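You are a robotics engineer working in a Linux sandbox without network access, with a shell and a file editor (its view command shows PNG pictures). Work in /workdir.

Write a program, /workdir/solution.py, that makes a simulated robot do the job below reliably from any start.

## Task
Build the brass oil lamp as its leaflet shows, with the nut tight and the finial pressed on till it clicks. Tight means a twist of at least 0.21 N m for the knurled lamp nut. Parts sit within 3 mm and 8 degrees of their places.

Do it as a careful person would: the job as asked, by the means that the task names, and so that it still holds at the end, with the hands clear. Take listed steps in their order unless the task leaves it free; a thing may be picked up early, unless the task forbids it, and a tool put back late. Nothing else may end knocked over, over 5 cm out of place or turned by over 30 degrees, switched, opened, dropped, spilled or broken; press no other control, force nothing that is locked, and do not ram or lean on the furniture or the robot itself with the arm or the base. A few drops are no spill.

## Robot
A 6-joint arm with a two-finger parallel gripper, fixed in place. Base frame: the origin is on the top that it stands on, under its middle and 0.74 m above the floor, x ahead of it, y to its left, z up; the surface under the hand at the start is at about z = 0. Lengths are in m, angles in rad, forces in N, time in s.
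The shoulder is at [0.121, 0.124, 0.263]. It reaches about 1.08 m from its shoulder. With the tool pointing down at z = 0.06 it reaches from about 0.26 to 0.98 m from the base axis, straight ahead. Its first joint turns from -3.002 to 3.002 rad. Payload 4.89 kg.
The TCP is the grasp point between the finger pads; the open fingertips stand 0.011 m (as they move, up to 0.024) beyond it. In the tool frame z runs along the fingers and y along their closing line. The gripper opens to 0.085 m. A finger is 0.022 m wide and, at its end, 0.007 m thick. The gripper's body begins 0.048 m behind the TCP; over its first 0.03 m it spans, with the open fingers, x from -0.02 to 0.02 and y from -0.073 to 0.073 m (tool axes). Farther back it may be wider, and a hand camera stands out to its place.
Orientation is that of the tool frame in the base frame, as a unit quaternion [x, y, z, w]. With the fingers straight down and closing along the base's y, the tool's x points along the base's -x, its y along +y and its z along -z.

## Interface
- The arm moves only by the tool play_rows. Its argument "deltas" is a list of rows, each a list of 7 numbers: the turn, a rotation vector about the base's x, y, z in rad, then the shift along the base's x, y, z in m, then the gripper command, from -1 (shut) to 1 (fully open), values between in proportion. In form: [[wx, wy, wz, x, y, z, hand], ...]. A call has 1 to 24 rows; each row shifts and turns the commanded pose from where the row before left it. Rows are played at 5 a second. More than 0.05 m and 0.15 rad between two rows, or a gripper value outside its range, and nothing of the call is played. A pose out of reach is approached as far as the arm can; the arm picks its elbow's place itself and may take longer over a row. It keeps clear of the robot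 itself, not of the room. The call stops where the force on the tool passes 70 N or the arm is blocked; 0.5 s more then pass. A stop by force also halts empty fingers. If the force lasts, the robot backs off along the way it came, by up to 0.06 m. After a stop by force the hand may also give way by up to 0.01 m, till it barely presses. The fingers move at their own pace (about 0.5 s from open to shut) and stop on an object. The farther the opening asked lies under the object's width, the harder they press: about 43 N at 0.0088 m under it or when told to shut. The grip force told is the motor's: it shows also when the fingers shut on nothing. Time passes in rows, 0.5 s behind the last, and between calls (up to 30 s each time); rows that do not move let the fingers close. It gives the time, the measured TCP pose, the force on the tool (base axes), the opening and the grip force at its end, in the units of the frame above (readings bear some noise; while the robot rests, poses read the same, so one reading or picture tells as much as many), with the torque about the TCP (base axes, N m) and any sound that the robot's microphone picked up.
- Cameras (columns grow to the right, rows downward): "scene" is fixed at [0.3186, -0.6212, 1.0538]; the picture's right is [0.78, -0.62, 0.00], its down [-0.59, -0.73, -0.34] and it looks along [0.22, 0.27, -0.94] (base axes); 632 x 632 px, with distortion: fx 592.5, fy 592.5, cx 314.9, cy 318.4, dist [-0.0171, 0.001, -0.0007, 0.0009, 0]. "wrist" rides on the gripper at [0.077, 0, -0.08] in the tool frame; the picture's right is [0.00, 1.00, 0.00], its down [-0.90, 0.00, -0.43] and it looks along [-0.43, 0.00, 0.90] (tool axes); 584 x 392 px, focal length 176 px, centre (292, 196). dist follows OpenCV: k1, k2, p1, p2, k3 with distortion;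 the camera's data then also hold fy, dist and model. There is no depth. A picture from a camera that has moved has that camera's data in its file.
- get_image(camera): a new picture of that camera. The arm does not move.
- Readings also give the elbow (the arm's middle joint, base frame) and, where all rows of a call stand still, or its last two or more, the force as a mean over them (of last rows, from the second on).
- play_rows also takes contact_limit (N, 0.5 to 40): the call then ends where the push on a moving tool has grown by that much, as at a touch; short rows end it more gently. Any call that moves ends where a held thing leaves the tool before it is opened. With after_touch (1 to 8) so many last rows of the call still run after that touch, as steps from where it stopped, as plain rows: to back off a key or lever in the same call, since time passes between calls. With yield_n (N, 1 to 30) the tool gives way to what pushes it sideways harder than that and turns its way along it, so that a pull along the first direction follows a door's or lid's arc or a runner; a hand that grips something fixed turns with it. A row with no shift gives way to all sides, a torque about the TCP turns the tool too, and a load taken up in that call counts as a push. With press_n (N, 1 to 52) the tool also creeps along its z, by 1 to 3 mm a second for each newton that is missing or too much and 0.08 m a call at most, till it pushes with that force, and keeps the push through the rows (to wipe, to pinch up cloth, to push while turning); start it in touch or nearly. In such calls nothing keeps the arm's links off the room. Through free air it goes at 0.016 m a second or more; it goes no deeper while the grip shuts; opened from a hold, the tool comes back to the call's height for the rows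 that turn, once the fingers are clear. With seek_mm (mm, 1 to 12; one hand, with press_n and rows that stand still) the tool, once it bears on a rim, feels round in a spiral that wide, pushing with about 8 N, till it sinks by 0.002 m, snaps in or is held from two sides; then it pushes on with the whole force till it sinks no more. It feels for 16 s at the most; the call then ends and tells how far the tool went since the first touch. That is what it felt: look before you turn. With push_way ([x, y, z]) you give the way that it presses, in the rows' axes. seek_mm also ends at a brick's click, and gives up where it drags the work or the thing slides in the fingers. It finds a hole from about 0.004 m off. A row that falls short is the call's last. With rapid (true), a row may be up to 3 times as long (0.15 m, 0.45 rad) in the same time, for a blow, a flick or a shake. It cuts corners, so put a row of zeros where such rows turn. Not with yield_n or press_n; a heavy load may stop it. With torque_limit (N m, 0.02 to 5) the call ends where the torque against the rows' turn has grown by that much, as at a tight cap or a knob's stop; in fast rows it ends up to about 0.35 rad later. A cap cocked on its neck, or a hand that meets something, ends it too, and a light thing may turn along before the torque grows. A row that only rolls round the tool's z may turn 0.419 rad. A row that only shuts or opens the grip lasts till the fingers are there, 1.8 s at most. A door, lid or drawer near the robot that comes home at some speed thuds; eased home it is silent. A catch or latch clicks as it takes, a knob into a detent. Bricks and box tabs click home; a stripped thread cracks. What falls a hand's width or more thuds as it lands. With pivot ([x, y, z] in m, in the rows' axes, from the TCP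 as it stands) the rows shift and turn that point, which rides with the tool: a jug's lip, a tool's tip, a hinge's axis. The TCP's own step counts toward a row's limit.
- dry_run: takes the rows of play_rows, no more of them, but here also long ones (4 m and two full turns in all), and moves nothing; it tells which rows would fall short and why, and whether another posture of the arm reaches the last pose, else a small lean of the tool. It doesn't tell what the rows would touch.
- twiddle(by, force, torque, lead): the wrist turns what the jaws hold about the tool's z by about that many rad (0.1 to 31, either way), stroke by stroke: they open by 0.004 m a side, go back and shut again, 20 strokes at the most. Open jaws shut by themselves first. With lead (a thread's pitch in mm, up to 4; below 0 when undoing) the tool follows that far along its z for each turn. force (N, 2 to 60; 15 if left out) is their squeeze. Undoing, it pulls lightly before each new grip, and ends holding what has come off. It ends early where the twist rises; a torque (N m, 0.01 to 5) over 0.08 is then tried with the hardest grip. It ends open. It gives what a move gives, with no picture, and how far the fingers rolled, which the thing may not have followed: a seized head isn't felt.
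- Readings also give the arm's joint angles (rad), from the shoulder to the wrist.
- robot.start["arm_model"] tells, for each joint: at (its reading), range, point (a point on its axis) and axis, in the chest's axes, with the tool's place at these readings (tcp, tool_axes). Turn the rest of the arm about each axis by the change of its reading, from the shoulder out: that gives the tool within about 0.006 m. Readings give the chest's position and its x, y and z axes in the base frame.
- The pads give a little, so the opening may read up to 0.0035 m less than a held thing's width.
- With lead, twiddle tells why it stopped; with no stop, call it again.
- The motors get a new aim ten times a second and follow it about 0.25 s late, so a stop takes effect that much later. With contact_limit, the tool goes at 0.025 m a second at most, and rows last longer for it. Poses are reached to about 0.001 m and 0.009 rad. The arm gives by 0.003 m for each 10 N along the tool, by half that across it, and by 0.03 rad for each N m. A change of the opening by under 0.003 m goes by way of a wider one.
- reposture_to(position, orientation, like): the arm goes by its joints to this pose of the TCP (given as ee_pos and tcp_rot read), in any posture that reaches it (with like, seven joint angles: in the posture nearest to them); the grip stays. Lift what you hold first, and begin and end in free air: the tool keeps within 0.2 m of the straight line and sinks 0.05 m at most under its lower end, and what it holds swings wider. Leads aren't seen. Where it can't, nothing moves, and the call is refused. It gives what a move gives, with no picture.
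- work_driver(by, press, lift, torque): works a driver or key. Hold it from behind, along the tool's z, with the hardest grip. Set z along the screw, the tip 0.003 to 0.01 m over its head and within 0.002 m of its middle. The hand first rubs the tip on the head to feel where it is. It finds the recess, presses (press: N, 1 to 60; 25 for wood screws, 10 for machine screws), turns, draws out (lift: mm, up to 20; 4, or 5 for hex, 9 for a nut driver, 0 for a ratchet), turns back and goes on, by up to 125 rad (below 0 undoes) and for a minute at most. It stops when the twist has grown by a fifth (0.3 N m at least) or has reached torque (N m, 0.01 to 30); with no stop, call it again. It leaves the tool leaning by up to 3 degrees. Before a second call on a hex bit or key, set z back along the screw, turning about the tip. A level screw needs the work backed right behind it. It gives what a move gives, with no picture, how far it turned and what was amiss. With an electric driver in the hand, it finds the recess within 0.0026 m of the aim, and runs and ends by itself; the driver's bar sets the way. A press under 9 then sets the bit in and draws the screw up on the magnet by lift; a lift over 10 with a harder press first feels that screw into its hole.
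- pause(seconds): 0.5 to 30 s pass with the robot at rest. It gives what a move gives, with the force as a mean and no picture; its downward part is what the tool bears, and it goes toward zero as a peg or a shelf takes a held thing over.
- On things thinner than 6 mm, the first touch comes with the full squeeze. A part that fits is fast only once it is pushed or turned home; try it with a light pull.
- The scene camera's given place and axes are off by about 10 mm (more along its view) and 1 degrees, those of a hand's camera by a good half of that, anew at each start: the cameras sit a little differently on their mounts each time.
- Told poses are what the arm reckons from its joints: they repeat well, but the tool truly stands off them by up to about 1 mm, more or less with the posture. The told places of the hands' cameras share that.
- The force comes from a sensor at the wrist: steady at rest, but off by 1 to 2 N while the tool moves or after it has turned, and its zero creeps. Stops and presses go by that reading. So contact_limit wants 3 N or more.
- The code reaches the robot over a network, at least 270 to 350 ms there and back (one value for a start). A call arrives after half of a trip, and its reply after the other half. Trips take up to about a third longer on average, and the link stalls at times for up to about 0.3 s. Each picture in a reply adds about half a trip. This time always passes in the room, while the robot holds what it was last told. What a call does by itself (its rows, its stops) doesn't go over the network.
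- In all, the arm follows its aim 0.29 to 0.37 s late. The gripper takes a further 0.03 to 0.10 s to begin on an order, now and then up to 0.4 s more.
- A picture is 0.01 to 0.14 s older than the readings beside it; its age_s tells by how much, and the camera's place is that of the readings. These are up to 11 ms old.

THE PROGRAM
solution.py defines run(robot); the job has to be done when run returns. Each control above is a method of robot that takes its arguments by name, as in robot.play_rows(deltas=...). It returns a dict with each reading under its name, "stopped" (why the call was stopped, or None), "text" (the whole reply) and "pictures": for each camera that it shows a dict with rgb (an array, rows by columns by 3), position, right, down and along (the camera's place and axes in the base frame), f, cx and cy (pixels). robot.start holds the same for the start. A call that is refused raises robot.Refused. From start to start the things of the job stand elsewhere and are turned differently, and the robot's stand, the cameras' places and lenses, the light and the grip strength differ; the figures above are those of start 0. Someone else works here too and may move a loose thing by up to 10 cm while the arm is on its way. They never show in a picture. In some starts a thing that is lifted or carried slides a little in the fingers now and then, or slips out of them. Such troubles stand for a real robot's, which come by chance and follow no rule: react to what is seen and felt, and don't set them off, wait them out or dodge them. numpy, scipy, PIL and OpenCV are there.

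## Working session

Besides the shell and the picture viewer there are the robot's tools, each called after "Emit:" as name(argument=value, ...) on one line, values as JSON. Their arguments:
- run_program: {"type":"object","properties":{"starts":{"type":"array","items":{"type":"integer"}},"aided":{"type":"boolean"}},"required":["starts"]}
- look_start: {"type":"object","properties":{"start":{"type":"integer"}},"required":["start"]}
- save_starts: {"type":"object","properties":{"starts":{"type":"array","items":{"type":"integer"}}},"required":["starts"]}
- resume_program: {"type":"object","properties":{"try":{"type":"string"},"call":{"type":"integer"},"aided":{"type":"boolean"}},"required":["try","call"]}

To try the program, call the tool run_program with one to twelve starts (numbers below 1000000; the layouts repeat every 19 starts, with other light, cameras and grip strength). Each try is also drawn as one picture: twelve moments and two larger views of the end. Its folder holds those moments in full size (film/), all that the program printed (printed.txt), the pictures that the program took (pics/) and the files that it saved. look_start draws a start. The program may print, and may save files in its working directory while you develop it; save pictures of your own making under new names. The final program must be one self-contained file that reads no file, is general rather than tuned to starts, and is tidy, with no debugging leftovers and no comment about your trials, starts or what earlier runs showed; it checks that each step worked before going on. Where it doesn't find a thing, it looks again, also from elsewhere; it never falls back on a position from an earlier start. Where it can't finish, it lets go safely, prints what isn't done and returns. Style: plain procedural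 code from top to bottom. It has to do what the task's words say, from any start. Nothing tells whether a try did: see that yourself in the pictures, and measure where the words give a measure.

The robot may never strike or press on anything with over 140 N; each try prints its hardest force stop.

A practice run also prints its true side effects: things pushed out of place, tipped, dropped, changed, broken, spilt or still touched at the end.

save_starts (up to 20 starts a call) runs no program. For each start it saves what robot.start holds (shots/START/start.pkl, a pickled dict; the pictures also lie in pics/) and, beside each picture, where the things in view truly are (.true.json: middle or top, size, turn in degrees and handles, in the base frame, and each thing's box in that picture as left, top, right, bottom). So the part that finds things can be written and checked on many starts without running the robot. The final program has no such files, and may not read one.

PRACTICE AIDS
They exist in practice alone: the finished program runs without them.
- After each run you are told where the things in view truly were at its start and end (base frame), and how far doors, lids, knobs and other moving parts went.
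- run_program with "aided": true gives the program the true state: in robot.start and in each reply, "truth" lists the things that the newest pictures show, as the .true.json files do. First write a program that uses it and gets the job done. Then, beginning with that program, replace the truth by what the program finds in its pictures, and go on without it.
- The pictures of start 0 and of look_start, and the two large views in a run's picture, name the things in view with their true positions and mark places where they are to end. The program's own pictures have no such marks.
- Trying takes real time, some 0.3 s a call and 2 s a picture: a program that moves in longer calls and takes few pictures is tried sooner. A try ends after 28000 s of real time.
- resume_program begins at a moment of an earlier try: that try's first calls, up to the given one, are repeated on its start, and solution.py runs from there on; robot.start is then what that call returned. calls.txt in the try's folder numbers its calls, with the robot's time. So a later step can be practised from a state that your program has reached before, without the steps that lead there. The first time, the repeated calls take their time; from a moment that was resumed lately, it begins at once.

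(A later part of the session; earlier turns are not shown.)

```bash
cd /workdir && cat src/a_arm.py
```

```text
"""Build the brass oil lamp.

The hand camera finds the parts and the rod. Each part is taken with its axis upright, lowered to its seat and
only then let go. Low on the rod the hand leans, so that the rod passes beside it.

A stance is (x, y, z, yaw, lean): the place of the TCP, the bearing of the hand's camera side, and how far the
hand leans to that side. The fingers always close along a level line.
"""
from types import SimpleNamespace

import cv2
import numpy as np
from scipy.optimize import least_squares, linear_sum_assignment
from scipy.spatial.transform import Rotation

UP = np.array([0.0, 0.0, 1.0])


def kind(tint, outline, hole, width, waist, tips):
    """Shape of a part, given in mm: rings (radius, height) of its outline, whether it has a hole on top, and the
    width at which, the height at which and the height down to which the fingers take it."""
    outline = np.array(outline) / 1000
    return SimpleNamespace(tint=tint, outline=outline, hole=hole, width=width / 1000, waist=waist / 1000,
                           tips=tips / 1000, radius=outline[:, 0].max(), height=outline[:, 1].max())


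KINDS = {
    "foot": kind("brass", [(61, 0), (61, 10), (30, 23), (12, 26)], False, 122, 5, 2),
    "collar": kind("brass", [(24, 0), (24, 8), (12, 14)], True, 48, 6, 2.5),
    "large baluster": kind("brass", [(12, 0), (17, 5), (20, 13), (20, 19), (17, 27), (12, 32)], True, 40, 16, 6),
    "large tier": kind("brass", [(74, 0), (74, 4), (12, 16)], True, 24, 12, 5.5),
    "cup": kind("brass", [(11, 0), (17, 19), (17.5, 28)], False, 35, 24, 17),
    "red bead": kind("red", [(11, 0), (16, 6), (16, 11), (12, 17)], True, 32, 8.5, 2),
    "small baluster": kind("brass", [(12, 0), (14, 10), (14, 14), (12, 24)], True, 28, 12, 4),
    "small tier": kind("brass", [(52, 0), (52, 4), (12, 16)], True, 24, 12, 6),
    "green bead": kind("green", [(11, 0), (16, 6), (16, 11), (12, 17)], True, 32, 8.5, 3),
    "blue disc": kind("blue", [(21, 0), (21, 7.5), (10, 14)], True, 42, 5, 2),
    "nut": kind("brass", [(11, 0), (15, 3), (15, 13.5)], True, 30, 8, 3),
    "finial": kind("brass", [(8, 0), (11.5, 14), (11, 20), (6, 29), (1, 34)], False, 23, 16, 8),
}
ROD_RADIUS, ROD_TOP = 0.004, 0.2
HOLE_RADIUS, RIM_RADIUS, MARK_SEEN = 0.0042, 0.0168, 0.2
PINS = {"large tier": (6, 0.058), "small tier": (4, 0.038)}
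PLATE, PIN_TOP = 0.004, 0.013

SHOULDER = np.array([0.06, 0.0, 0.263])
UPPER_ARM, FOREARM, WRIST_SIDE, WRIST_OUT, TOOL_LENGTH = 0.425, 0.392, 0.134, 0.1, 0.242
FULL_OPENING, HALF_FINGER = 0.085, 0.011
FAR = 0.05


class Trouble(Exception):
    """A step that could not be done."""


# ---------------------------------------------------------------- the arm's shape

def unit(vectors):
    return vectors / np.linalg.norm(vectors, axis=-1, keepdims=True)


def bearing(angle):
    return np.stack([np.cos(angle), np.sin(angle), np.zeros_like(angle)], -1)


def wrap(angle):
    return (angle + np.pi) % (2 * np.pi) - np.pi


def attitude(yaw, lean):
    """The tool's axes, as columns."""
    side, cos, sin = bearing(yaw), np.cos(lean)[..., None], np.sin(lean)[..., None]
    x, z = side * cos - UP * sin, -UP * cos - side * sin
    return np.stack([x, np.cross(z, x), z], -1)


def posture(stances):
    """Inverse kinematics: first joint, last joint, whether the stance is in reach, and balls that cover the arm."""
    axes = attitude(stances[:, 3], stances[:, 4])
    x, z = axes[..., 0], axes[..., 2]
    wrist = stances[:, :3] - TOOL_LENGTH * z - SHOULDER
    spread = np.hypot(wrist[:, 0], wrist[:, 1])
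    swing = np.arctan2(wrist[:, 1], wrist[:, 0]) - np.arcsin(np.minimum(WRIST_SIDE / spread, 1))
    ahead, left = bearing(swing), bearing(swing + np.pi / 2)
    out = unit(np.cross(z, left))
    joint = wrist - WRIST_OUT * out
    far, high = (joint * ahead).sum(1), joint[:, 2]
    bend = np.arccos(np.clip((far ** 2 + high ** 2 - UPPER_ARM ** 2 - FOREARM ** 2) / (2 * UPPER_ARM * FOREARM), -1, 1))
    pitch = np.arctan2(far, high) - np.arctan2(FOREARM * np.sin(bend), UPPER_ARM + FOREARM * np.cos(bend))
    roll = np.arctan2((x * np.cross(out, z)).sum(1), -(x * out).sum(1))
    reachable = (bend > 0.2) & (bend < 2.6) & (spread > 0.27) & (abs(roll) < 2.9) & (abs(swing) < 2.9)
    elbow = UPPER_ARM * (ahead * np.sin(pitch)[:, None] + UP * np.cos(pitch)[:, None])
    forearm_end = joint - WRIST_SIDE * left
    links = [(0.5 * elbow + 0.138 * left, elbow + 0.138 * left, 0.07), (elbow, forearm_end, 0.055),
             (0.2 * elbow + 0.8 * forearm_end - 0.02 * left, joint, 0.072), (joint - 0.02 * out, wrist + 0.02 * out, 0.06),
             (wrist - 0.03 * z, wrist + 0.07 * z, 0.055), (wrist + 0.07 * z, wrist + 0.118 * z, 0.044)]
    steps = np.linspace(0, 1, 7)[:, None]
    balls = np.concatenate([a[:, None] + steps * (b - a)[:, None] for a, b, _ in links], 1) + SHOULDER
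    return swing, roll, reachable, balls, np.repeat([radius for _, _, radius in links], len(steps))


def fingertip(opening):
    """How far the fingertips stand beyond the TCP."""
    return np.sqrt(0.0572 ** 2 - (opening / 2 - 0.0053) ** 2) - 0.0324


def block(low, high, step):
    ticks = [np.linspace(a, b, int(np.ceil((b - a) / step)) + 1) for a, b in zip(low, high)]
    return np.stack(np.meshgrid(*ticks), -1).reshape(-1, 3)


def hand_points(opening):
    """Points that fill the hand, in tool axes, each with the room that it needs round it."""
    y, z = opening / 2, fingertip(opening)
    rings = block((0, 0, -0.12), (2 * np.pi, 0, -0.078), 0.25)
    pieces = [(block((-HALF_FINGER, y, z - 0.04), (HALF_FINGER, y + 0.008, z), 0.008), 0.0),
              (block((-0.02, y + 0.002, z - 0.055), (0.02, y + 0.03, z - 0.04), 0.015), 0.002),
              (block((-0.02, 0, -0.078), (0.02, 0.073, -0.048), 0.01)[::2], 0.0),
              (block((-0.02, 0, -0.048), (0.02, 0.01, -0.048), 0.005), -0.003),
              (0.0375 * bearing(rings[:, 0]) + rings[:, 2:] * UP, 0.0),
              (block((-0.052, 0, -0.118), (-0.034, 0.018, -0.075), 0.009), 0.0),
              (block((0.066, 0, -0.112), (0.095, 0.018, -0.075), 0.015), 0.004),
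              (block((0.036, 0, -0.125), (0.07, 0.01, -0.105), 0.02), 0.004)]
    points = np.vstack([piece for piece, _ in pieces])
    room = np.concatenate([np.full(len(piece), need) for piece, need in pieces])
    return np.vstack([points, points * [1, -1, 1]]), np.tile(room, 2)


def clearance(s, stances, opening, skip=None, load=None):
    """The smallest gap between the robot and the room in each stance; -1 where the stance is out of reach."""
    _, _, reachable, balls, radii = posture(stances)
    result = np.full(len(stances), -1.0)
    stances, balls = stances[reachable], balls[reachable]
    hand, room = hand_points(opening)
    if load is not None:
        hand, room = np.vstack([hand, load]), np.r_[room, np.zeros(len(load))]
    hand = stances[:, None, :3] + hand @ attitude(stances[:, 3], stances[:, 4]).transpose(0, 2, 1)
    points = np.concatenate([hand, balls], 1).astype(np.float32)
    x, y, z = np.ascontiguousarray(points.transpose(2, 0, 1))
    gaps = np.where(np.linalg.norm(points - stances[:, None, :3], axis=2) > 0.09, z, FAR).astype(np.float32)
    posts = [(*part.place[:2], KINDS[part.kind].radius,
              part.place[2] + (PIN_TOP if part.kind in PINS else KINDS[part.kind].height))
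             for part in s.parts if part is not skip] + s.posts
    for post_x, post_y, radius, top in posts:
        near = (abs(x - post_x) < radius + 0.1) & (abs(y - post_y) < radius + 0.1) & (z < top + 0.1)
        beside, above = np.hypot(x[near] - post_x, y[near] - post_y) - radius, z[near] - top
        gap = np.where((beside > 0) & (above > 0), np.hypot(beside, above), np.maximum(beside, above))
        gaps[near] = np.minimum(gaps[near], gap)
    for normals, offsets in s.solids:
        gaps = np.minimum(gaps, np.max([points @ normal - offset for normal, offset in zip(normals, offsets)], 0))
    result[reachable] = np.minimum((gaps - np.r_[room, radii]).min(1, initial=FAR), FAR)
    return result


def solid(axes, origin, low, high):
    """A box with the given axes (rows), as the planes that bound it."""
    normals = np.vstack([axes, -axes])
    return normals.astype(np.float32), (normals @ origin + np.r_[high, np.negative(low)]).astype(np.float32)


# ---------------------------------------------------------------- moving

def tool_pose(s):
    return np.array(s.reply["ee_pos"]), Rotation.from_quat(s.reply["tcp_rot"]).as_matrix()


def present_stance(s):
    position, axes = tool_pose(s)
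    return np.r_[position, np.arctan2(axes[0, 1], -axes[1, 1]), np.arctan2(-axes[2, 0], -axes[2, 2])]


def raised(stance, height):
    return stance + np.array([0, 0, height, 0, 0])


def play(s, rows, **options):
    """Play rows of (turn, shift) with the present grip command; tell whether they all ran."""
    command = float(np.clip(2 * s.command / FULL_OPENING - 1, -1, 1))
    rows = [[float(value) for value in row] + [command] for row in rows]
    for first in range(0, len(rows), 24):
        s.reply = s.robot.play_rows(deltas=rows[first:first + 24], **options)
        if s.reply["stopped"]:
            return False
    return True


def shift(s, offset, step=0.03, **options):
    count = int(np.linalg.norm(offset) / step) + 1
    return play(s, [np.r_[0, 0, 0, offset / count]] * count, **options)


def set_fingers(s, opening):
    s.command = opening
    play(s, [np.zeros(6)] * 2)


def rows_through(s, stances):
    position, axes = tool_pose(s)
    rows = []
    for stance in stances:
        next_axes = attitude(stance[3], stance[4])
        rows.append(np.r_[Rotation.from_matrix(next_axes @ axes.T).as_rotvec(), stance[:3] - position])
        position, axes = stance[:3], next_axes
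    return rows


def to_polar(stance):
    """A stance about the first joint's axis, its yaw counted in whole turns as the last joint has it."""
    swing, roll = posture(stance[None])[:2]
    yaw = swing[0] - roll[0] + np.pi
    x, y = stance[:2] - SHOULDER[:2]
    return np.array([np.hypot(x, y), np.arctan2(y, x), stance[2], yaw + wrap(stance[3] - yaw), stance[4]])


def from_polar(polar):
    return np.c_[SHOULDER[:2] + polar[:, :1] * bearing(polar[:, 1])[:, :2], polar[:, 2:]]


def path_through(corners):
    """Stances, one row apart, through corners in polar form; the hand slows down at each corner."""
    path = []
    for a, b in zip(corners, corners[1:]):
        change = abs(b - a)
        length = np.linalg.norm(change[:3] * [1, max(a[0], b[0]), 1])
        count = int(max(length / 0.04, np.hypot(*change[3:]) / 0.13))
        if length + change[3:].sum() > 0.002:
            steps = np.r_[np.arange(1, count + 2) / (count + 1), 1]
            path.append(from_polar(a + steps[:, None] * (b - a)))
    return np.vstack(path) if path else from_polar(corners[-1][None])


def lifted(polar, height):
    """The polar stance at no less than this height, drawn in as far as the reach demands."""
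    trials = np.tile(np.r_[polar[:2], max(height, polar[2]), polar[3:]], (40, 1))
    trials[:, 0] -= np.arange(40) * 0.005
    return trials[posture(from_polar(trials))[2].argmax()]


def travel(s, goal, opening=None):
    """Go to a stance by the lowest way that is clear."""
    start, end = to_polar(present_stance(s)), to_polar(goal)
    width = max(s.reply["grip_width"], opening or 0)
    enough = min(0.025, 0.8 * clearance(s, np.array([present_stance(s), goal]), width, s.held, s.load).min())
    ways = [[start, end]] + [[start, lifted(start, height), lifted(end, height), end]
                             for height in (0.0, 0.12, 0.19, 0.26, 0.32, 0.4)[1:]]
    for _ in range(60):
        scatter = s.random.uniform(-1, 1, (2, 5)) * [0.12, 0.2, 0, 0, 0]
        heights = s.random.uniform(0.1, 0.42, 2)
        ways.append([start, lifted(start + scatter[0], heights[0]), lifted(end + scatter[1], heights[1]), end])
    best_gap, best = -1, None
    for corners in ways:
        path = path_through(corners)
        gap = clearance(s, path, width, s.held, s.load).min()
        if gap > best_gap:
            best_gap, best = gap, path
        if gap >= max(enough, 0.002):
            break
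    if best_gap < 0:
        raise Trouble("no clear way for the arm")
    s.command = s.command if opening is None else opening
    if not play(s, rows_through(s, best)):
        raise Trouble(f"the arm was stopped on its way ({s.reply['stopped']})")


def settle(s, goal, within=0.0004):
    """Close in on a nearby stance. The arm ignores tiny steps, so each correction rides on a short lift."""
    for gain in (1, 1, 0.7, 0.6, 0.5):
        row = rows_through(s, [goal])[0]
        if np.linalg.norm(row[3:5]) < within and abs(row[5]) < 0.001 and np.linalg.norm(row[:3]) < 0.012:
            return
        lift = np.r_[0, 0, 0, 0.008 * UP]
        count = int(max(np.linalg.norm(row[3:]) / 0.03, np.linalg.norm(row[:3]) / 0.1)) + 1
        play(s, [(gain * row + lift) / count] * count + [np.zeros(6), -lift])


# ---------------------------------------------------------------- choosing how to hold a part

YAWS = np.radians(np.arange(0, 360, 7.5))
LEANS = np.radians([0, 6, 12, 18, 24, 30, 36, 39, 42, 46, 50])


def holding_stances(name, place, yaws, lean):
    """Stances in which the middle of the pads meets the waist of a part whose underside is at `place`."""
    shape = KINDS[name]
    cos, sin, tip = np.cos(lean), np.sin(lean), fingertip(shape.width)
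    rise = shape.waist - shape.tips
    near = rise * sin / cos
    far = min(rise * cos / max(sin, 1e-6), 2 * HALF_FINGER / cos - near)
    along = HALF_FINGER * cos - tip * sin + (near - far) / 2
    height = HALF_FINGER * sin + tip * cos + shape.tips
    return np.c_[place - along * bearing(yaws) + height * UP, yaws, np.full(len(yaws), lean)]


def best_holds(s, part, place, opening, rises, leans=LEANS):
    """For each lean: the stance with most room for holding the part at `place` and straight above, and that room."""
    holds = []
    for lean in leans:
        stances = holding_stances(part.kind, place, YAWS, lean)
        gaps = clearance(s, stances, opening, part)
        for rise in rises:
            free = gaps > 0
            gaps[free] = np.minimum(gaps[free], clearance(s, raised(stances[free], rise), opening, part))
        scores = np.minimum(gaps, 0.008) + 0.1 * np.minimum(gaps, 0.03) - 0.0008 * abs(posture(stances)[1])
        holds.append((gaps[scores.argmax()], stances[scores.argmax()]))
    return holds
```

```bash
cd /workdir && cat src/b_eye.py; cat src/dev.py; cat tv.py tv1.py rl.py
```

```text
# ---------------------------------------------------------------- pictures

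COMPASS = bearing(np.linspace(0, 2 * np.pi, 48, endpoint=False))


def ramp(values, low, high):
    return np.clip((values - low) / (high - low), 0, 1)


def project(view, points):
    local = (points - view.position) @ view.axes
    return view.centre + view.focal * local[..., :2] / np.maximum(local[..., 2:], 0.005)


def on_plane(view, pixel, height):
    ray = view.axes @ np.r_[(pixel - view.centre) / view.focal, 1]
    return view.position + ray * (height - view.position[2]) / ray[2]


def sample(image, pixels):
    grid = pixels.reshape(-1, pixels.shape[-2], 2).astype(np.float32)
    values = [cv2.remap(image, grid[first:first + 30000], None, cv2.INTER_LINEAR) for first in range(0, len(grid), 30000)]
    return np.concatenate(values).reshape(pixels.shape[:-1] + image.shape[2:])


def correct(view, mount):
    """Put the camera where it truly sits: `mount` is its shift and turn from the told place, in its own axes."""
    view.position = view.told_position + view.told_axes @ mount[:3]
    view.axes = view.told_axes @ Rotation.from_rotvec(mount[3:]).as_matrix()


def hide(view, points):
    """Mark the pixels that a convex body covers as unseen."""
    ahead = points[(points - view.position) @ view.axes[:, 2] > 0.02]
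    if len(ahead) > 2:
        cv2.fillConvexPoly(view.seen, cv2.convexHull(project(view, ahead).round().astype(np.int32)), 0)


def make_view(s, picture):
    axes = Rotation.from_matrix(np.stack([picture["right"], picture["down"], picture["along"]], 1)).as_matrix()
    rgb = cv2.GaussianBlur(picture["rgb"].astype(np.float32), (0, 0), 0.5)
    view = SimpleNamespace(rgb=rgb, logs=np.log(rgb + 8), told_position=np.array(picture["position"]), told_axes=axes,
                           focal=picture["f"], centre=np.array([picture["cx"], picture["cy"]]) - 0.5,
                           seen=np.ones(rgb.shape[:2], np.float32), masks={})
    correct(view, s.mount)
    position, tool = tool_pose(s)
    y, z = s.reply["grip_width"] / 2, fingertip(s.reply["grip_width"])
    spare = 0.0 if s.calibrated else 0.008
    for side in (1, -1):
        for low, high in (((-0.012, y, -0.048), (0.012, y + 0.009, z)), ((-0.02, y, -0.06), (0.02, y + 0.032, z - 0.036))):
            hide(view, position + block(np.subtract(low, spare), np.add(high, spare), 1) * [1, side, 1] @ tool.T)
    hide(view, position + block((-0.02, -0.073, -0.07), (0.02, 0.073, -0.04), 1) @ tool.T)
    for body in s.screens:
        hide(view, body)
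    return view


def take_view(s):
    return make_view(s, s.robot.get_image(camera="wrist")["pictures"]["wrist"])


def mask(s, view, tint):
    """How surely each pixel has this tint. Hues are reckoned from the table's wood; glare counts as brass."""
    if tint not in view.masks:
        warm, yellow = (-np.diff(view.logs, axis=2) - s.wood).transpose(2, 0, 1)
        if tint == "brass":
            share = np.maximum(ramp(yellow - warm, 0.08, 0.36) * ramp(warm, -0.6, -0.4), ramp(view.rgb[..., 1], 215, 245))
        elif tint == "red":
            share = ramp(warm - yellow, 0.25, 0.65)
        elif tint == "green":
            share = ramp(yellow - warm, 0.3, 0.8) * ramp(-warm, 0.4, 0.7)
        else:
            share = ramp(-warm - yellow, 1.15, 1.65) * ramp(-yellow, 0.5, 0.8)
        view.masks[tint] = share.astype(np.float32)
    return view.masks[tint]


def slide(view, image, pixels, normals, weights, reach, cap):
    """Slide a closed curve over an image to where it answers best; return that shift and the answer.

    The answer is a weighted sum of the image just inside, on and just outside the curve."""
    seen = sample(view.seen, pixels[None])[0] > 0.99
    if seen.mean() < 0.4:
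        return np.zeros(2), 0.0
    probes = pixels[seen] + np.array([-1.2, 0, 1.2])[:, None, None] * normals[seen]
    best = np.zeros(2)
    for span, step in ((reach, 0.8), (0.8, 0.2), (0.15, 0.05)):
        shifts = best + block((-span, -span, 0), (span, span, 0), step)[:, :2]
        answers = np.clip(np.einsum("j,ijk->ik", weights, sample(image, shifts[:, None, None] + probes)), -cap, cap).mean(1)
        best = shifts[answers.argmax()]
    return best, float(answers.max())


def pixels_per_metre(view, point):
    return view.focal / max((point - view.position) @ view.axes[:, 2], 0.005)


def match_outline(s, view, name, place, reach):
    """Where the outline of such a part fits near `place`, at the same height, and how well (0 to 1)."""
    shape = KINDS[name]
    pixels = project(view, place + np.vstack([radius * COMPASS + height * UP for radius, height in shape.outline]))
    normals = COMPASS[:, :2]
    pixels = pixels[(pixels @ normals.T).argmax(0)] + 0.4 * normals
    middle = place + shape.height / 2 * UP
    offset, answer = slide(view, mask(s, view, shape.tint), pixels, normals, [1, 0, -1],
                           min(reach * pixels_per_metre(view, middle), 25), 1)
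    return on_plane(view, project(view, middle) + offset, middle[2]) - shape.height / 2 * UP, answer


def match_mark(view, name, place, reach):
    """Where the part's sharpest mark, its dark hole or a cup's bright rim, fits near `place`, and how well."""
    shape = KINDS[name]
    top = place + shape.height * UP
    radius, weights, cap = (HOLE_RADIUS, [-1, 0, 1], 1.5) if shape.hole else (RIM_RADIUS, [-0.5, 1, -0.5], 0.2)
    pixels = project(view, top + radius * COMPASS)
    tangents = np.roll(pixels, 1, 0) - np.roll(pixels, -1, 0)
    normals = unit(tangents[:, ::-1] * [1, -1] + 1e-9)
    normals *= np.sign((normals * (pixels - pixels.mean(0))).sum())
    light = view.logs.max(2) if shape.hole else np.ascontiguousarray(view.logs[..., 1])
    offset, answer = slide(view, light, pixels, normals, weights, min(reach * pixels_per_metre(view, top), 25), cap)
    return on_plane(view, project(view, top) + offset, top[2]) - shape.height * UP, answer / cap


def has_mark(name):
    return KINDS[name].hole or name == "cup"


def sight(s, view, name, place, reach):
    """Match such a part near `place`: its place in this view, how well its outline fits and how well its mark."""
    found, outline = match_outline(s, view, name, place, reach)
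    if not has_mark(name):
        return found, outline, 0.0
    marked, mark = match_mark(view, name, found, 0.003)
    return marked if mark > MARK_SEEN else found, outline, mark


def adjust(s, parts, sightings, calibrate=False):
    """Places of parts from (view, index of part, place as that view has it); the camera's mount too if asked."""
    views, index, found = zip(*sightings)
    index = np.array(index)
    marks = np.array([KINDS[part.kind].height * (1 if has_mark(part.kind) else 0.5) for part in parts])[index, None] * UP
    pixels = np.array([project(view, point) for view, point in zip(views, np.array(found) + marks)])
    rays = (pixels - views[0].centre) / views[0].focal
    noise = np.array([0.15 if KINDS[part.kind].hole else 0.4 for part in parts])[index, None] / views[0].focal
    positions, axes = np.array([view.told_position for view in views]), np.array([view.told_axes for view in views])
    start = np.array([part.place for part in parts])

    def misfit(values):
        mount, places = s.mount + values[:6] * calibrate, start + values[6:].reshape(-1, 3)
        local = np.einsum("ni,nij->nj", places[index] + marks - positions, axes) - mount[:3]
        local = local @ Rotation.from_rotvec(mount[3:]).as_matrix()
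        return np.r_[((local[:, :2] / local[:, 2:] - rays) / noise).ravel(), values[:6] / 0.02,
                     ((places - start) / [0.1, 0.1, 0.0006]).ravel()]

    values = least_squares(misfit, np.zeros(6 + start.size), loss="soft_l1", x_scale=0.001, max_nfev=60).x
    if calibrate:
        s.mount = s.mount + values[:6]
    return start + values[6:].reshape(-1, 3)


# ---------------------------------------------------------------- the room

MAT_SIZE = np.array([0.732, 0.294])
LEAFLET_WIDTH, LEAFLET_LENGTH, LEAFLET_LEAN = 0.424, 0.3, np.radians(30)
STAND = ((-0.12, -0.225, 0), (0.165, 0.135, 0.105))


def mosaic(views, images, points):
    """The mean of the images at these points over the views that see them, and the number of such views."""
    total, count = 0, 0
    for view, image in zip(views, images):
        pixels = project(view, points)
        seen = sample(view.seen, pixels) * (unit(view.position - points)[..., 2] > 0.45)
        total, count = total + seen * sample(image, pixels), count + seen
    return total / np.maximum(count, 1e-6), count


def find_mat(s, views):
    """Fit the blue mat; keep its middle, its axes (x along it, away from the robot) and the hue of the wood round it."""
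    cell = 0.008
    points = block((-1.3, -1.3, 0), (1.3, 1.3, 0), cell)
    points = points.reshape(int(np.sqrt(len(points))), -1, 3)
    blue, count = mosaic(views, [view.logs[..., 2] - view.logs[..., 0] for view in views], points)
    seen = (count > 0.5).astype(np.float32)
    blue = np.clip(blue, -0.7, 0.3).astype(np.float32) * seen
    near = points[len(points) // 2 - 55:len(points) // 2 + 56, len(points) // 2 - 55:len(points) // 2 + 56]
    near = near - near[55, 55]
    best = (0.0, None, None)
    for angle in np.radians(np.arange(0, 180, 1.5)):
        axes = np.array([bearing(angle), bearing(angle + np.pi / 2)])
        outside = (abs(near @ axes.T) - MAT_SIZE / 2).max(2)
        means, shares = [], []
        for band in ((outside < 0) & (outside > -0.05), (outside > 0) & (outside < 0.024)):
            kernel = (band / band.sum()).astype(np.float32)
            shares.append(cv2.filter2D(seen, -1, kernel, borderType=cv2.BORDER_CONSTANT))
            means.append(cv2.filter2D(blue, -1, kernel, borderType=cv2.BORDER_CONSTANT) / np.maximum(shares[-1], 1e-3))
        contrast = (means[0] - means[1]) * (np.minimum(*shares) > 0.5)
        if contrast.max() > best[0]:
            best = (contrast.max(), points.reshape(-1, 3)[contrast.argmax()], axes[0])
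    contrast, middle, along = best
    if contrast < 0.3:
        return False
    along = along * np.sign(along @ (middle - SHOULDER))
    s.mat_middle, s.mat_axes = middle, np.array([along, np.cross(UP, along), UP])
    outside = (abs((points - middle) @ s.mat_axes[:2].T) - MAT_SIZE / 2).max(2)
    border = points[(outside > 0.01) & (outside < 0.08) & (count > 0.5)][:, None]
    s.wood = np.array([np.median(mosaic(views, [view.logs[..., k] - view.logs[..., k + 1] for view in views], border)[0])
                       for k in (0, 1)])
    return True


def find_leaflet(s, views):
    """Fit the leaflet that leans beside the mat; turn the mat's y axis toward it. Returns its foot's middle and axes."""
    edge = block((-LEAFLET_WIDTH / 2, 0, 0), (LEAFLET_WIDTH / 2, 0, 0), 0.04)
    flank = block((LEAFLET_WIDTH / 2, 0, 0.02), (LEAFLET_WIDTH / 2, 0, 0.14), 0.03)
    inner = np.vstack([edge + 0.007 * UP, flank - [0.006, 0, 0], flank * [-1, 1, 1] + [0.006, 0, 0]])
    outer = np.vstack([edge - 0.009 * UP, flank + [0.008, 0, 0], flank * [-1, 1, 1] - [0.008, 0, 0]])
    best = (-np.inf, None, None, None)
    for side in (1, -1):
        origins = s.mat_middle + block((-0.16, 0.13, 0), (0.16, 0.25, 0), 0.007) * [1, side, 1] @ s.mat_axes
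        for turn in np.radians(np.arange(-9, 9.1, 1.5)):
            along, back, _ = Rotation.from_rotvec(turn * UP).apply(s.mat_axes * [[1], [side], [1]])
            up = np.sin(LEAFLET_LEAN) * back + np.cos(LEAFLET_LEAN) * UP
            axes = np.array([along, np.cos(LEAFLET_LEAN) * back - np.sin(LEAFLET_LEAN) * UP, up])
            contrast = 0
            for view in views:
                paper, beside = (project(view, origins[:, None] + points @ axes) for points in (inner, outer))
                step = (sample(view.logs, paper) - sample(view.logs, beside)).min(2)
                contrast = contrast + (np.clip(step, -0.3, 0.7) * sample(view.seen, paper) * sample(view.seen, beside)).sum(1)
            if contrast.max() > best[0]:
                best = (contrast.max(), origins[contrast.argmax()], axes, side)
    s.mat_axes[1] *= best[3]
    return best[1:3]


def furnish(s, views):
    """Set down what the arm must keep off: its stand, the leaflet, the wall behind it, the other kit with its leaflet
    beyond the mat's near end, and whatever stands in front of the table."""
    origin, axes = find_leaflet(s, views)
    half, depth = LEAFLET_WIDTH / 2 + 0.012, LEAFLET_LENGTH * np.sin(LEAFLET_LEAN) + 0.03
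    leaning = solid(axes, origin, (-half, -0.012, -1), (half, 1, 1))
    level = np.array([axes[0], unit(axes[1] * [1, 1, 0]), UP])
    upright = solid(level, origin, (-half, -0.02, -1), (half, depth, LEAFLET_LENGTH * np.cos(LEAFLET_LEAN) + 0.012))
    end, edge = MAT_SIZE / 2
    s.solids = [solid(np.eye(3), np.zeros(3), *STAND),
                (np.vstack([leaning[0][4], upright[0]]), np.r_[leaning[1][4], upright[1]]),
                solid(s.mat_axes, s.mat_middle, (-2, edge + 0.22, -1), (2, 2, 2)),
                solid(s.mat_axes, s.mat_middle, (0, -2, -1), (2, -edge - 0.345, 2)),
                solid(s.mat_axes, s.mat_middle, (-2, -edge - 0.03, -1), (-end - 0.1, 2, 0.06)),
                solid(s.mat_axes, s.mat_middle, (-2, edge + 0.02, -1), (-end - 0.05, 2, 0.28))]
    s.screens = [origin + block((-half, 0, -0.008), (half, 0, LEAFLET_LENGTH + 0.01), 0.02) @ axes,
                 block(np.add(STAND[0], 0.07 * UP), STAND[1], 0.03)]
    for view in views:
        for body in s.screens:
            hide(view, body)


# ---------------------------------------------------------------- finding the parts

def find_blobs(s, views):
    """Tinted things on the table, as (tint, place, radius)."""
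    cell = 0.002
    xs, ys = np.arange(-0.56, 0.72, cell), np.arange(-0.43, 0.36, cell)
    points = s.mat_middle + xs[None, :, None] * s.mat_axes[0] + ys[:, None, None] * s.mat_axes[1]
    blobs = []
    for tint in ("brass", "red", "green", "blue"):
        share, count = mosaic(views, [mask(s, view, tint) for view in views], points + 0.012 * UP)
        filled = ((cv2.GaussianBlur(share, (0, 0), 1) > 0.45) & (count > 0.5)).astype(np.uint8)
        outlines = cv2.findContours(filled, cv2.RETR_EXTERNAL, cv2.CHAIN_APPROX_NONE)[0]
        depth = cv2.distanceTransform(cv2.drawContours(filled, outlines, -1, 1, -1), cv2.DIST_L2, 5)
        depth = cv2.GaussianBlur(depth, (0, 0), 0.7)
        while depth.max() * cell > 0.006:
            row, column = np.unravel_index(depth.argmax(), depth.shape)
            blobs.append((tint, points[row, column], depth[row, column] * cell + 0.001))
            cv2.circle(depth, (int(column), int(row)), int(depth[row, column] * 1.15 + 6), 0, -1)
    return blobs


def likeness(s, views, name, place):
    """How well such a part explains what the views show near `place`, and the sightings (view, place) of it."""
    scores, weights, sightings = [], [], []
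    for view in views:
        if unit(view.position - place)[2] < 0.5 or sample(view.seen, project(view, place + 0.012 * UP + 0.015 * COMPASS)[None]).mean() < 0.8:
            continue
        found, outline, mark = sight(s, view, name, place, 0.003 if s.calibrated else 0.01)
        scores.append(outline + (0.5 * min(mark, 0.5) if has_mark(name) else 0.15))
        weights.append(np.linalg.norm(view.position - place) ** -3)
        if outline > 0.35 and (mark > MARK_SEEN or not has_mark(name)):
            sightings.append((view, found))
    return (np.average(scores, weights=weights) if scores else 0.0), sightings


import json, pickle, os, time
class Proxy:
    def __init__(s, robot, first=0):
        s._r=robot; s.start=robot.start; s.Refused=robot.Refused; s.n=first; s.f=open('log.jsonl','w'); s.tag=''
    def __getattr__(s, name):
        def call(**kw):
            r=getattr(s._r,name)(**kw); s.n+=1
            d={k:v for k,v in r.items() if k not in('pictures','text','chest position','chest axes','elbow')}
            if name not in('play_rows','get_image') or any(k in kw for k in('press_n','yield_n','seek_mm')): d['text']=r['text']
            s.f.write(json.dumps(dict(n=s.n,call=name,tag=s.tag,kw={k:(np.sum(v,0).round(4).tolist()+[len(v)] if k=='deltas' else v) for k,v in kw.items()},r=d),default=str)+'\n'); s.f.flush()
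            return r
        return call
def brief(s,tag=''):
    r=s.reply
    print(s.robot.n,tag,'t',r['time'],'p',r['ee_pos'],'F',r.get('mean force',r['wrist_force']),'w',r['grip_width'],'STOP' if r['stopped'] else '',r.get('heard',''))
def save(s):
    pickle.dump({k:v for k,v in vars(s).items() if k not in('robot','reply')},open(f'state{s.robot.n}.pkl','wb'))
import pickle,time,os
exec(open('/workdir/src/a_arm.py').read()+open('/workdir/src/b_eye.py').read())
import rl,geo
np.set_printoptions(precision=2,suppress=True,linewidth=170)
TN={'collar':'collar','large baluster':'large bal','large tier':'large lamp','cup':'oil cup','red bead':'red en','small baluster':'small bal','small tier':'small lamp','green bead':'green','blue disc':'blue','nut':'nut','finial':'finial','foot':'foot'}
def fresh(): return SimpleNamespace(mount=np.zeros(6),calibrated=False,screens=[])
def views_of(s,L):
    V=[]
    for l in L:
        if l['cam']=='wrist': s.reply=l['r']; V.append(make_view(s,l['pic'])); V[-1].tag=l['name']
    return V
from tv import *
ims=[]
for st in (1,6,9,11,13):
    L=pickle.load(open(f'runs/008_start{st}/log.pkl','rb'));s=fresh();V=views_of(s,L);t0=time.time()
    print(st,find_mat(s,V[:1]),s.mat_middle,s.mat_axes[0],s.wood,end=' ');find_mat(s,V);print(s.mat_middle,s.mat_axes[0],s.wood,round(time.time()-t0,1))
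    t0=time.time();furnish(s,V);o=s.screens[0];print('  leaflet',(o[:22*17].reshape(-1,3)[[0,-1]]-s.mat_middle)@s.mat_axes.T,round(time.time()-t0,1))
    B=find_blobs(s,V)
    xs,ys=np.arange(-.7,.72,.0018),np.arange(-.45,.42,.0018);P=s.mat_middle+xs[None,:,None]*s.mat_axes[0]+ys[::-1,None,None]*s.mat_axes[1]
    im=np.stack([mosaic(V,[np.ascontiguousarray(v.rgb[...,k]) for v in V],P+.012*UP)[0] for k in range(3)],-1).astype(np.uint8)
    px=lambda p:(int(((p-s.mat_middle)@s.mat_axes[0]+.7)/.0018),int((.42-(p-s.mat_middle)@s.mat_axes[1])/.0018))
    for t,p,r in B: cv2.circle(im,px(p),int(r/.0018),dict(brass=(255,255,0),red=(255,0,255),green=(0,255,0),blue=(0,255,255))[t])
    cv2.rectangle(im,px(s.mat_middle+MAT_SIZE/2@s.mat_axes[:2]),px(s.mat_middle-MAT_SIZE/2@s.mat_axes[:2]),(255,255,255))
    for p in o[o[:,2]<0]: cv2.circle(im,px(p),1,(255,0,0))
    ims.append(im)
rl.sheet(ims[:4])
import json,os,numpy as np
from PIL import Image
def log(run): return [json.loads(l) for l in open(f'/workdir/runs/{run}/log.jsonl')]
def pics(run):
    """list of dict(n,tag,cam,file,truth,reply)"""
    d=f'/workdir/runs/{run}/pics/'; F=sorted([f for f in os.listdir(d) if f.endswith('.png') and not f.startswith('000')],key=lambda f:int(f.split('_')[0]))
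    out=[];last=None
    for e in log(run):
        if e['call']=='get_image': out.append(dict(n=e['n'],tag=e['tag'],cam=e['kw']['camera'],truth=e['r'].get('truth'),reply=last))
        else: last=e['r']
    F=F[len(F)-len(out):] if len(F)>=len(out) else F
    for o,f in zip(out,F): o['file']=d+f
    return [o for o in out if 'file' in o]
def pic(o):
    c=json.load(open(o['file'][:-4]+'.json')); c={k:np.array(v) if isinstance(v,list) else v for k,v in c.items()}
    c['rgb']=np.array(Image.open(o['file']).convert('RGB')); return c
def sheet(ims,name='a',W=1600):
    c=min(len(ims),max(1,W//ims[0].shape[1])); ims=list(ims)
    while len(ims)%c: ims.append(ims[0]*0)
    Image.fromarray(np.vstack([np.hstack(ims[k:k+c]) for k in range(0,len(ims),c)])).save(f'/workdir/v/{name}.png')
```

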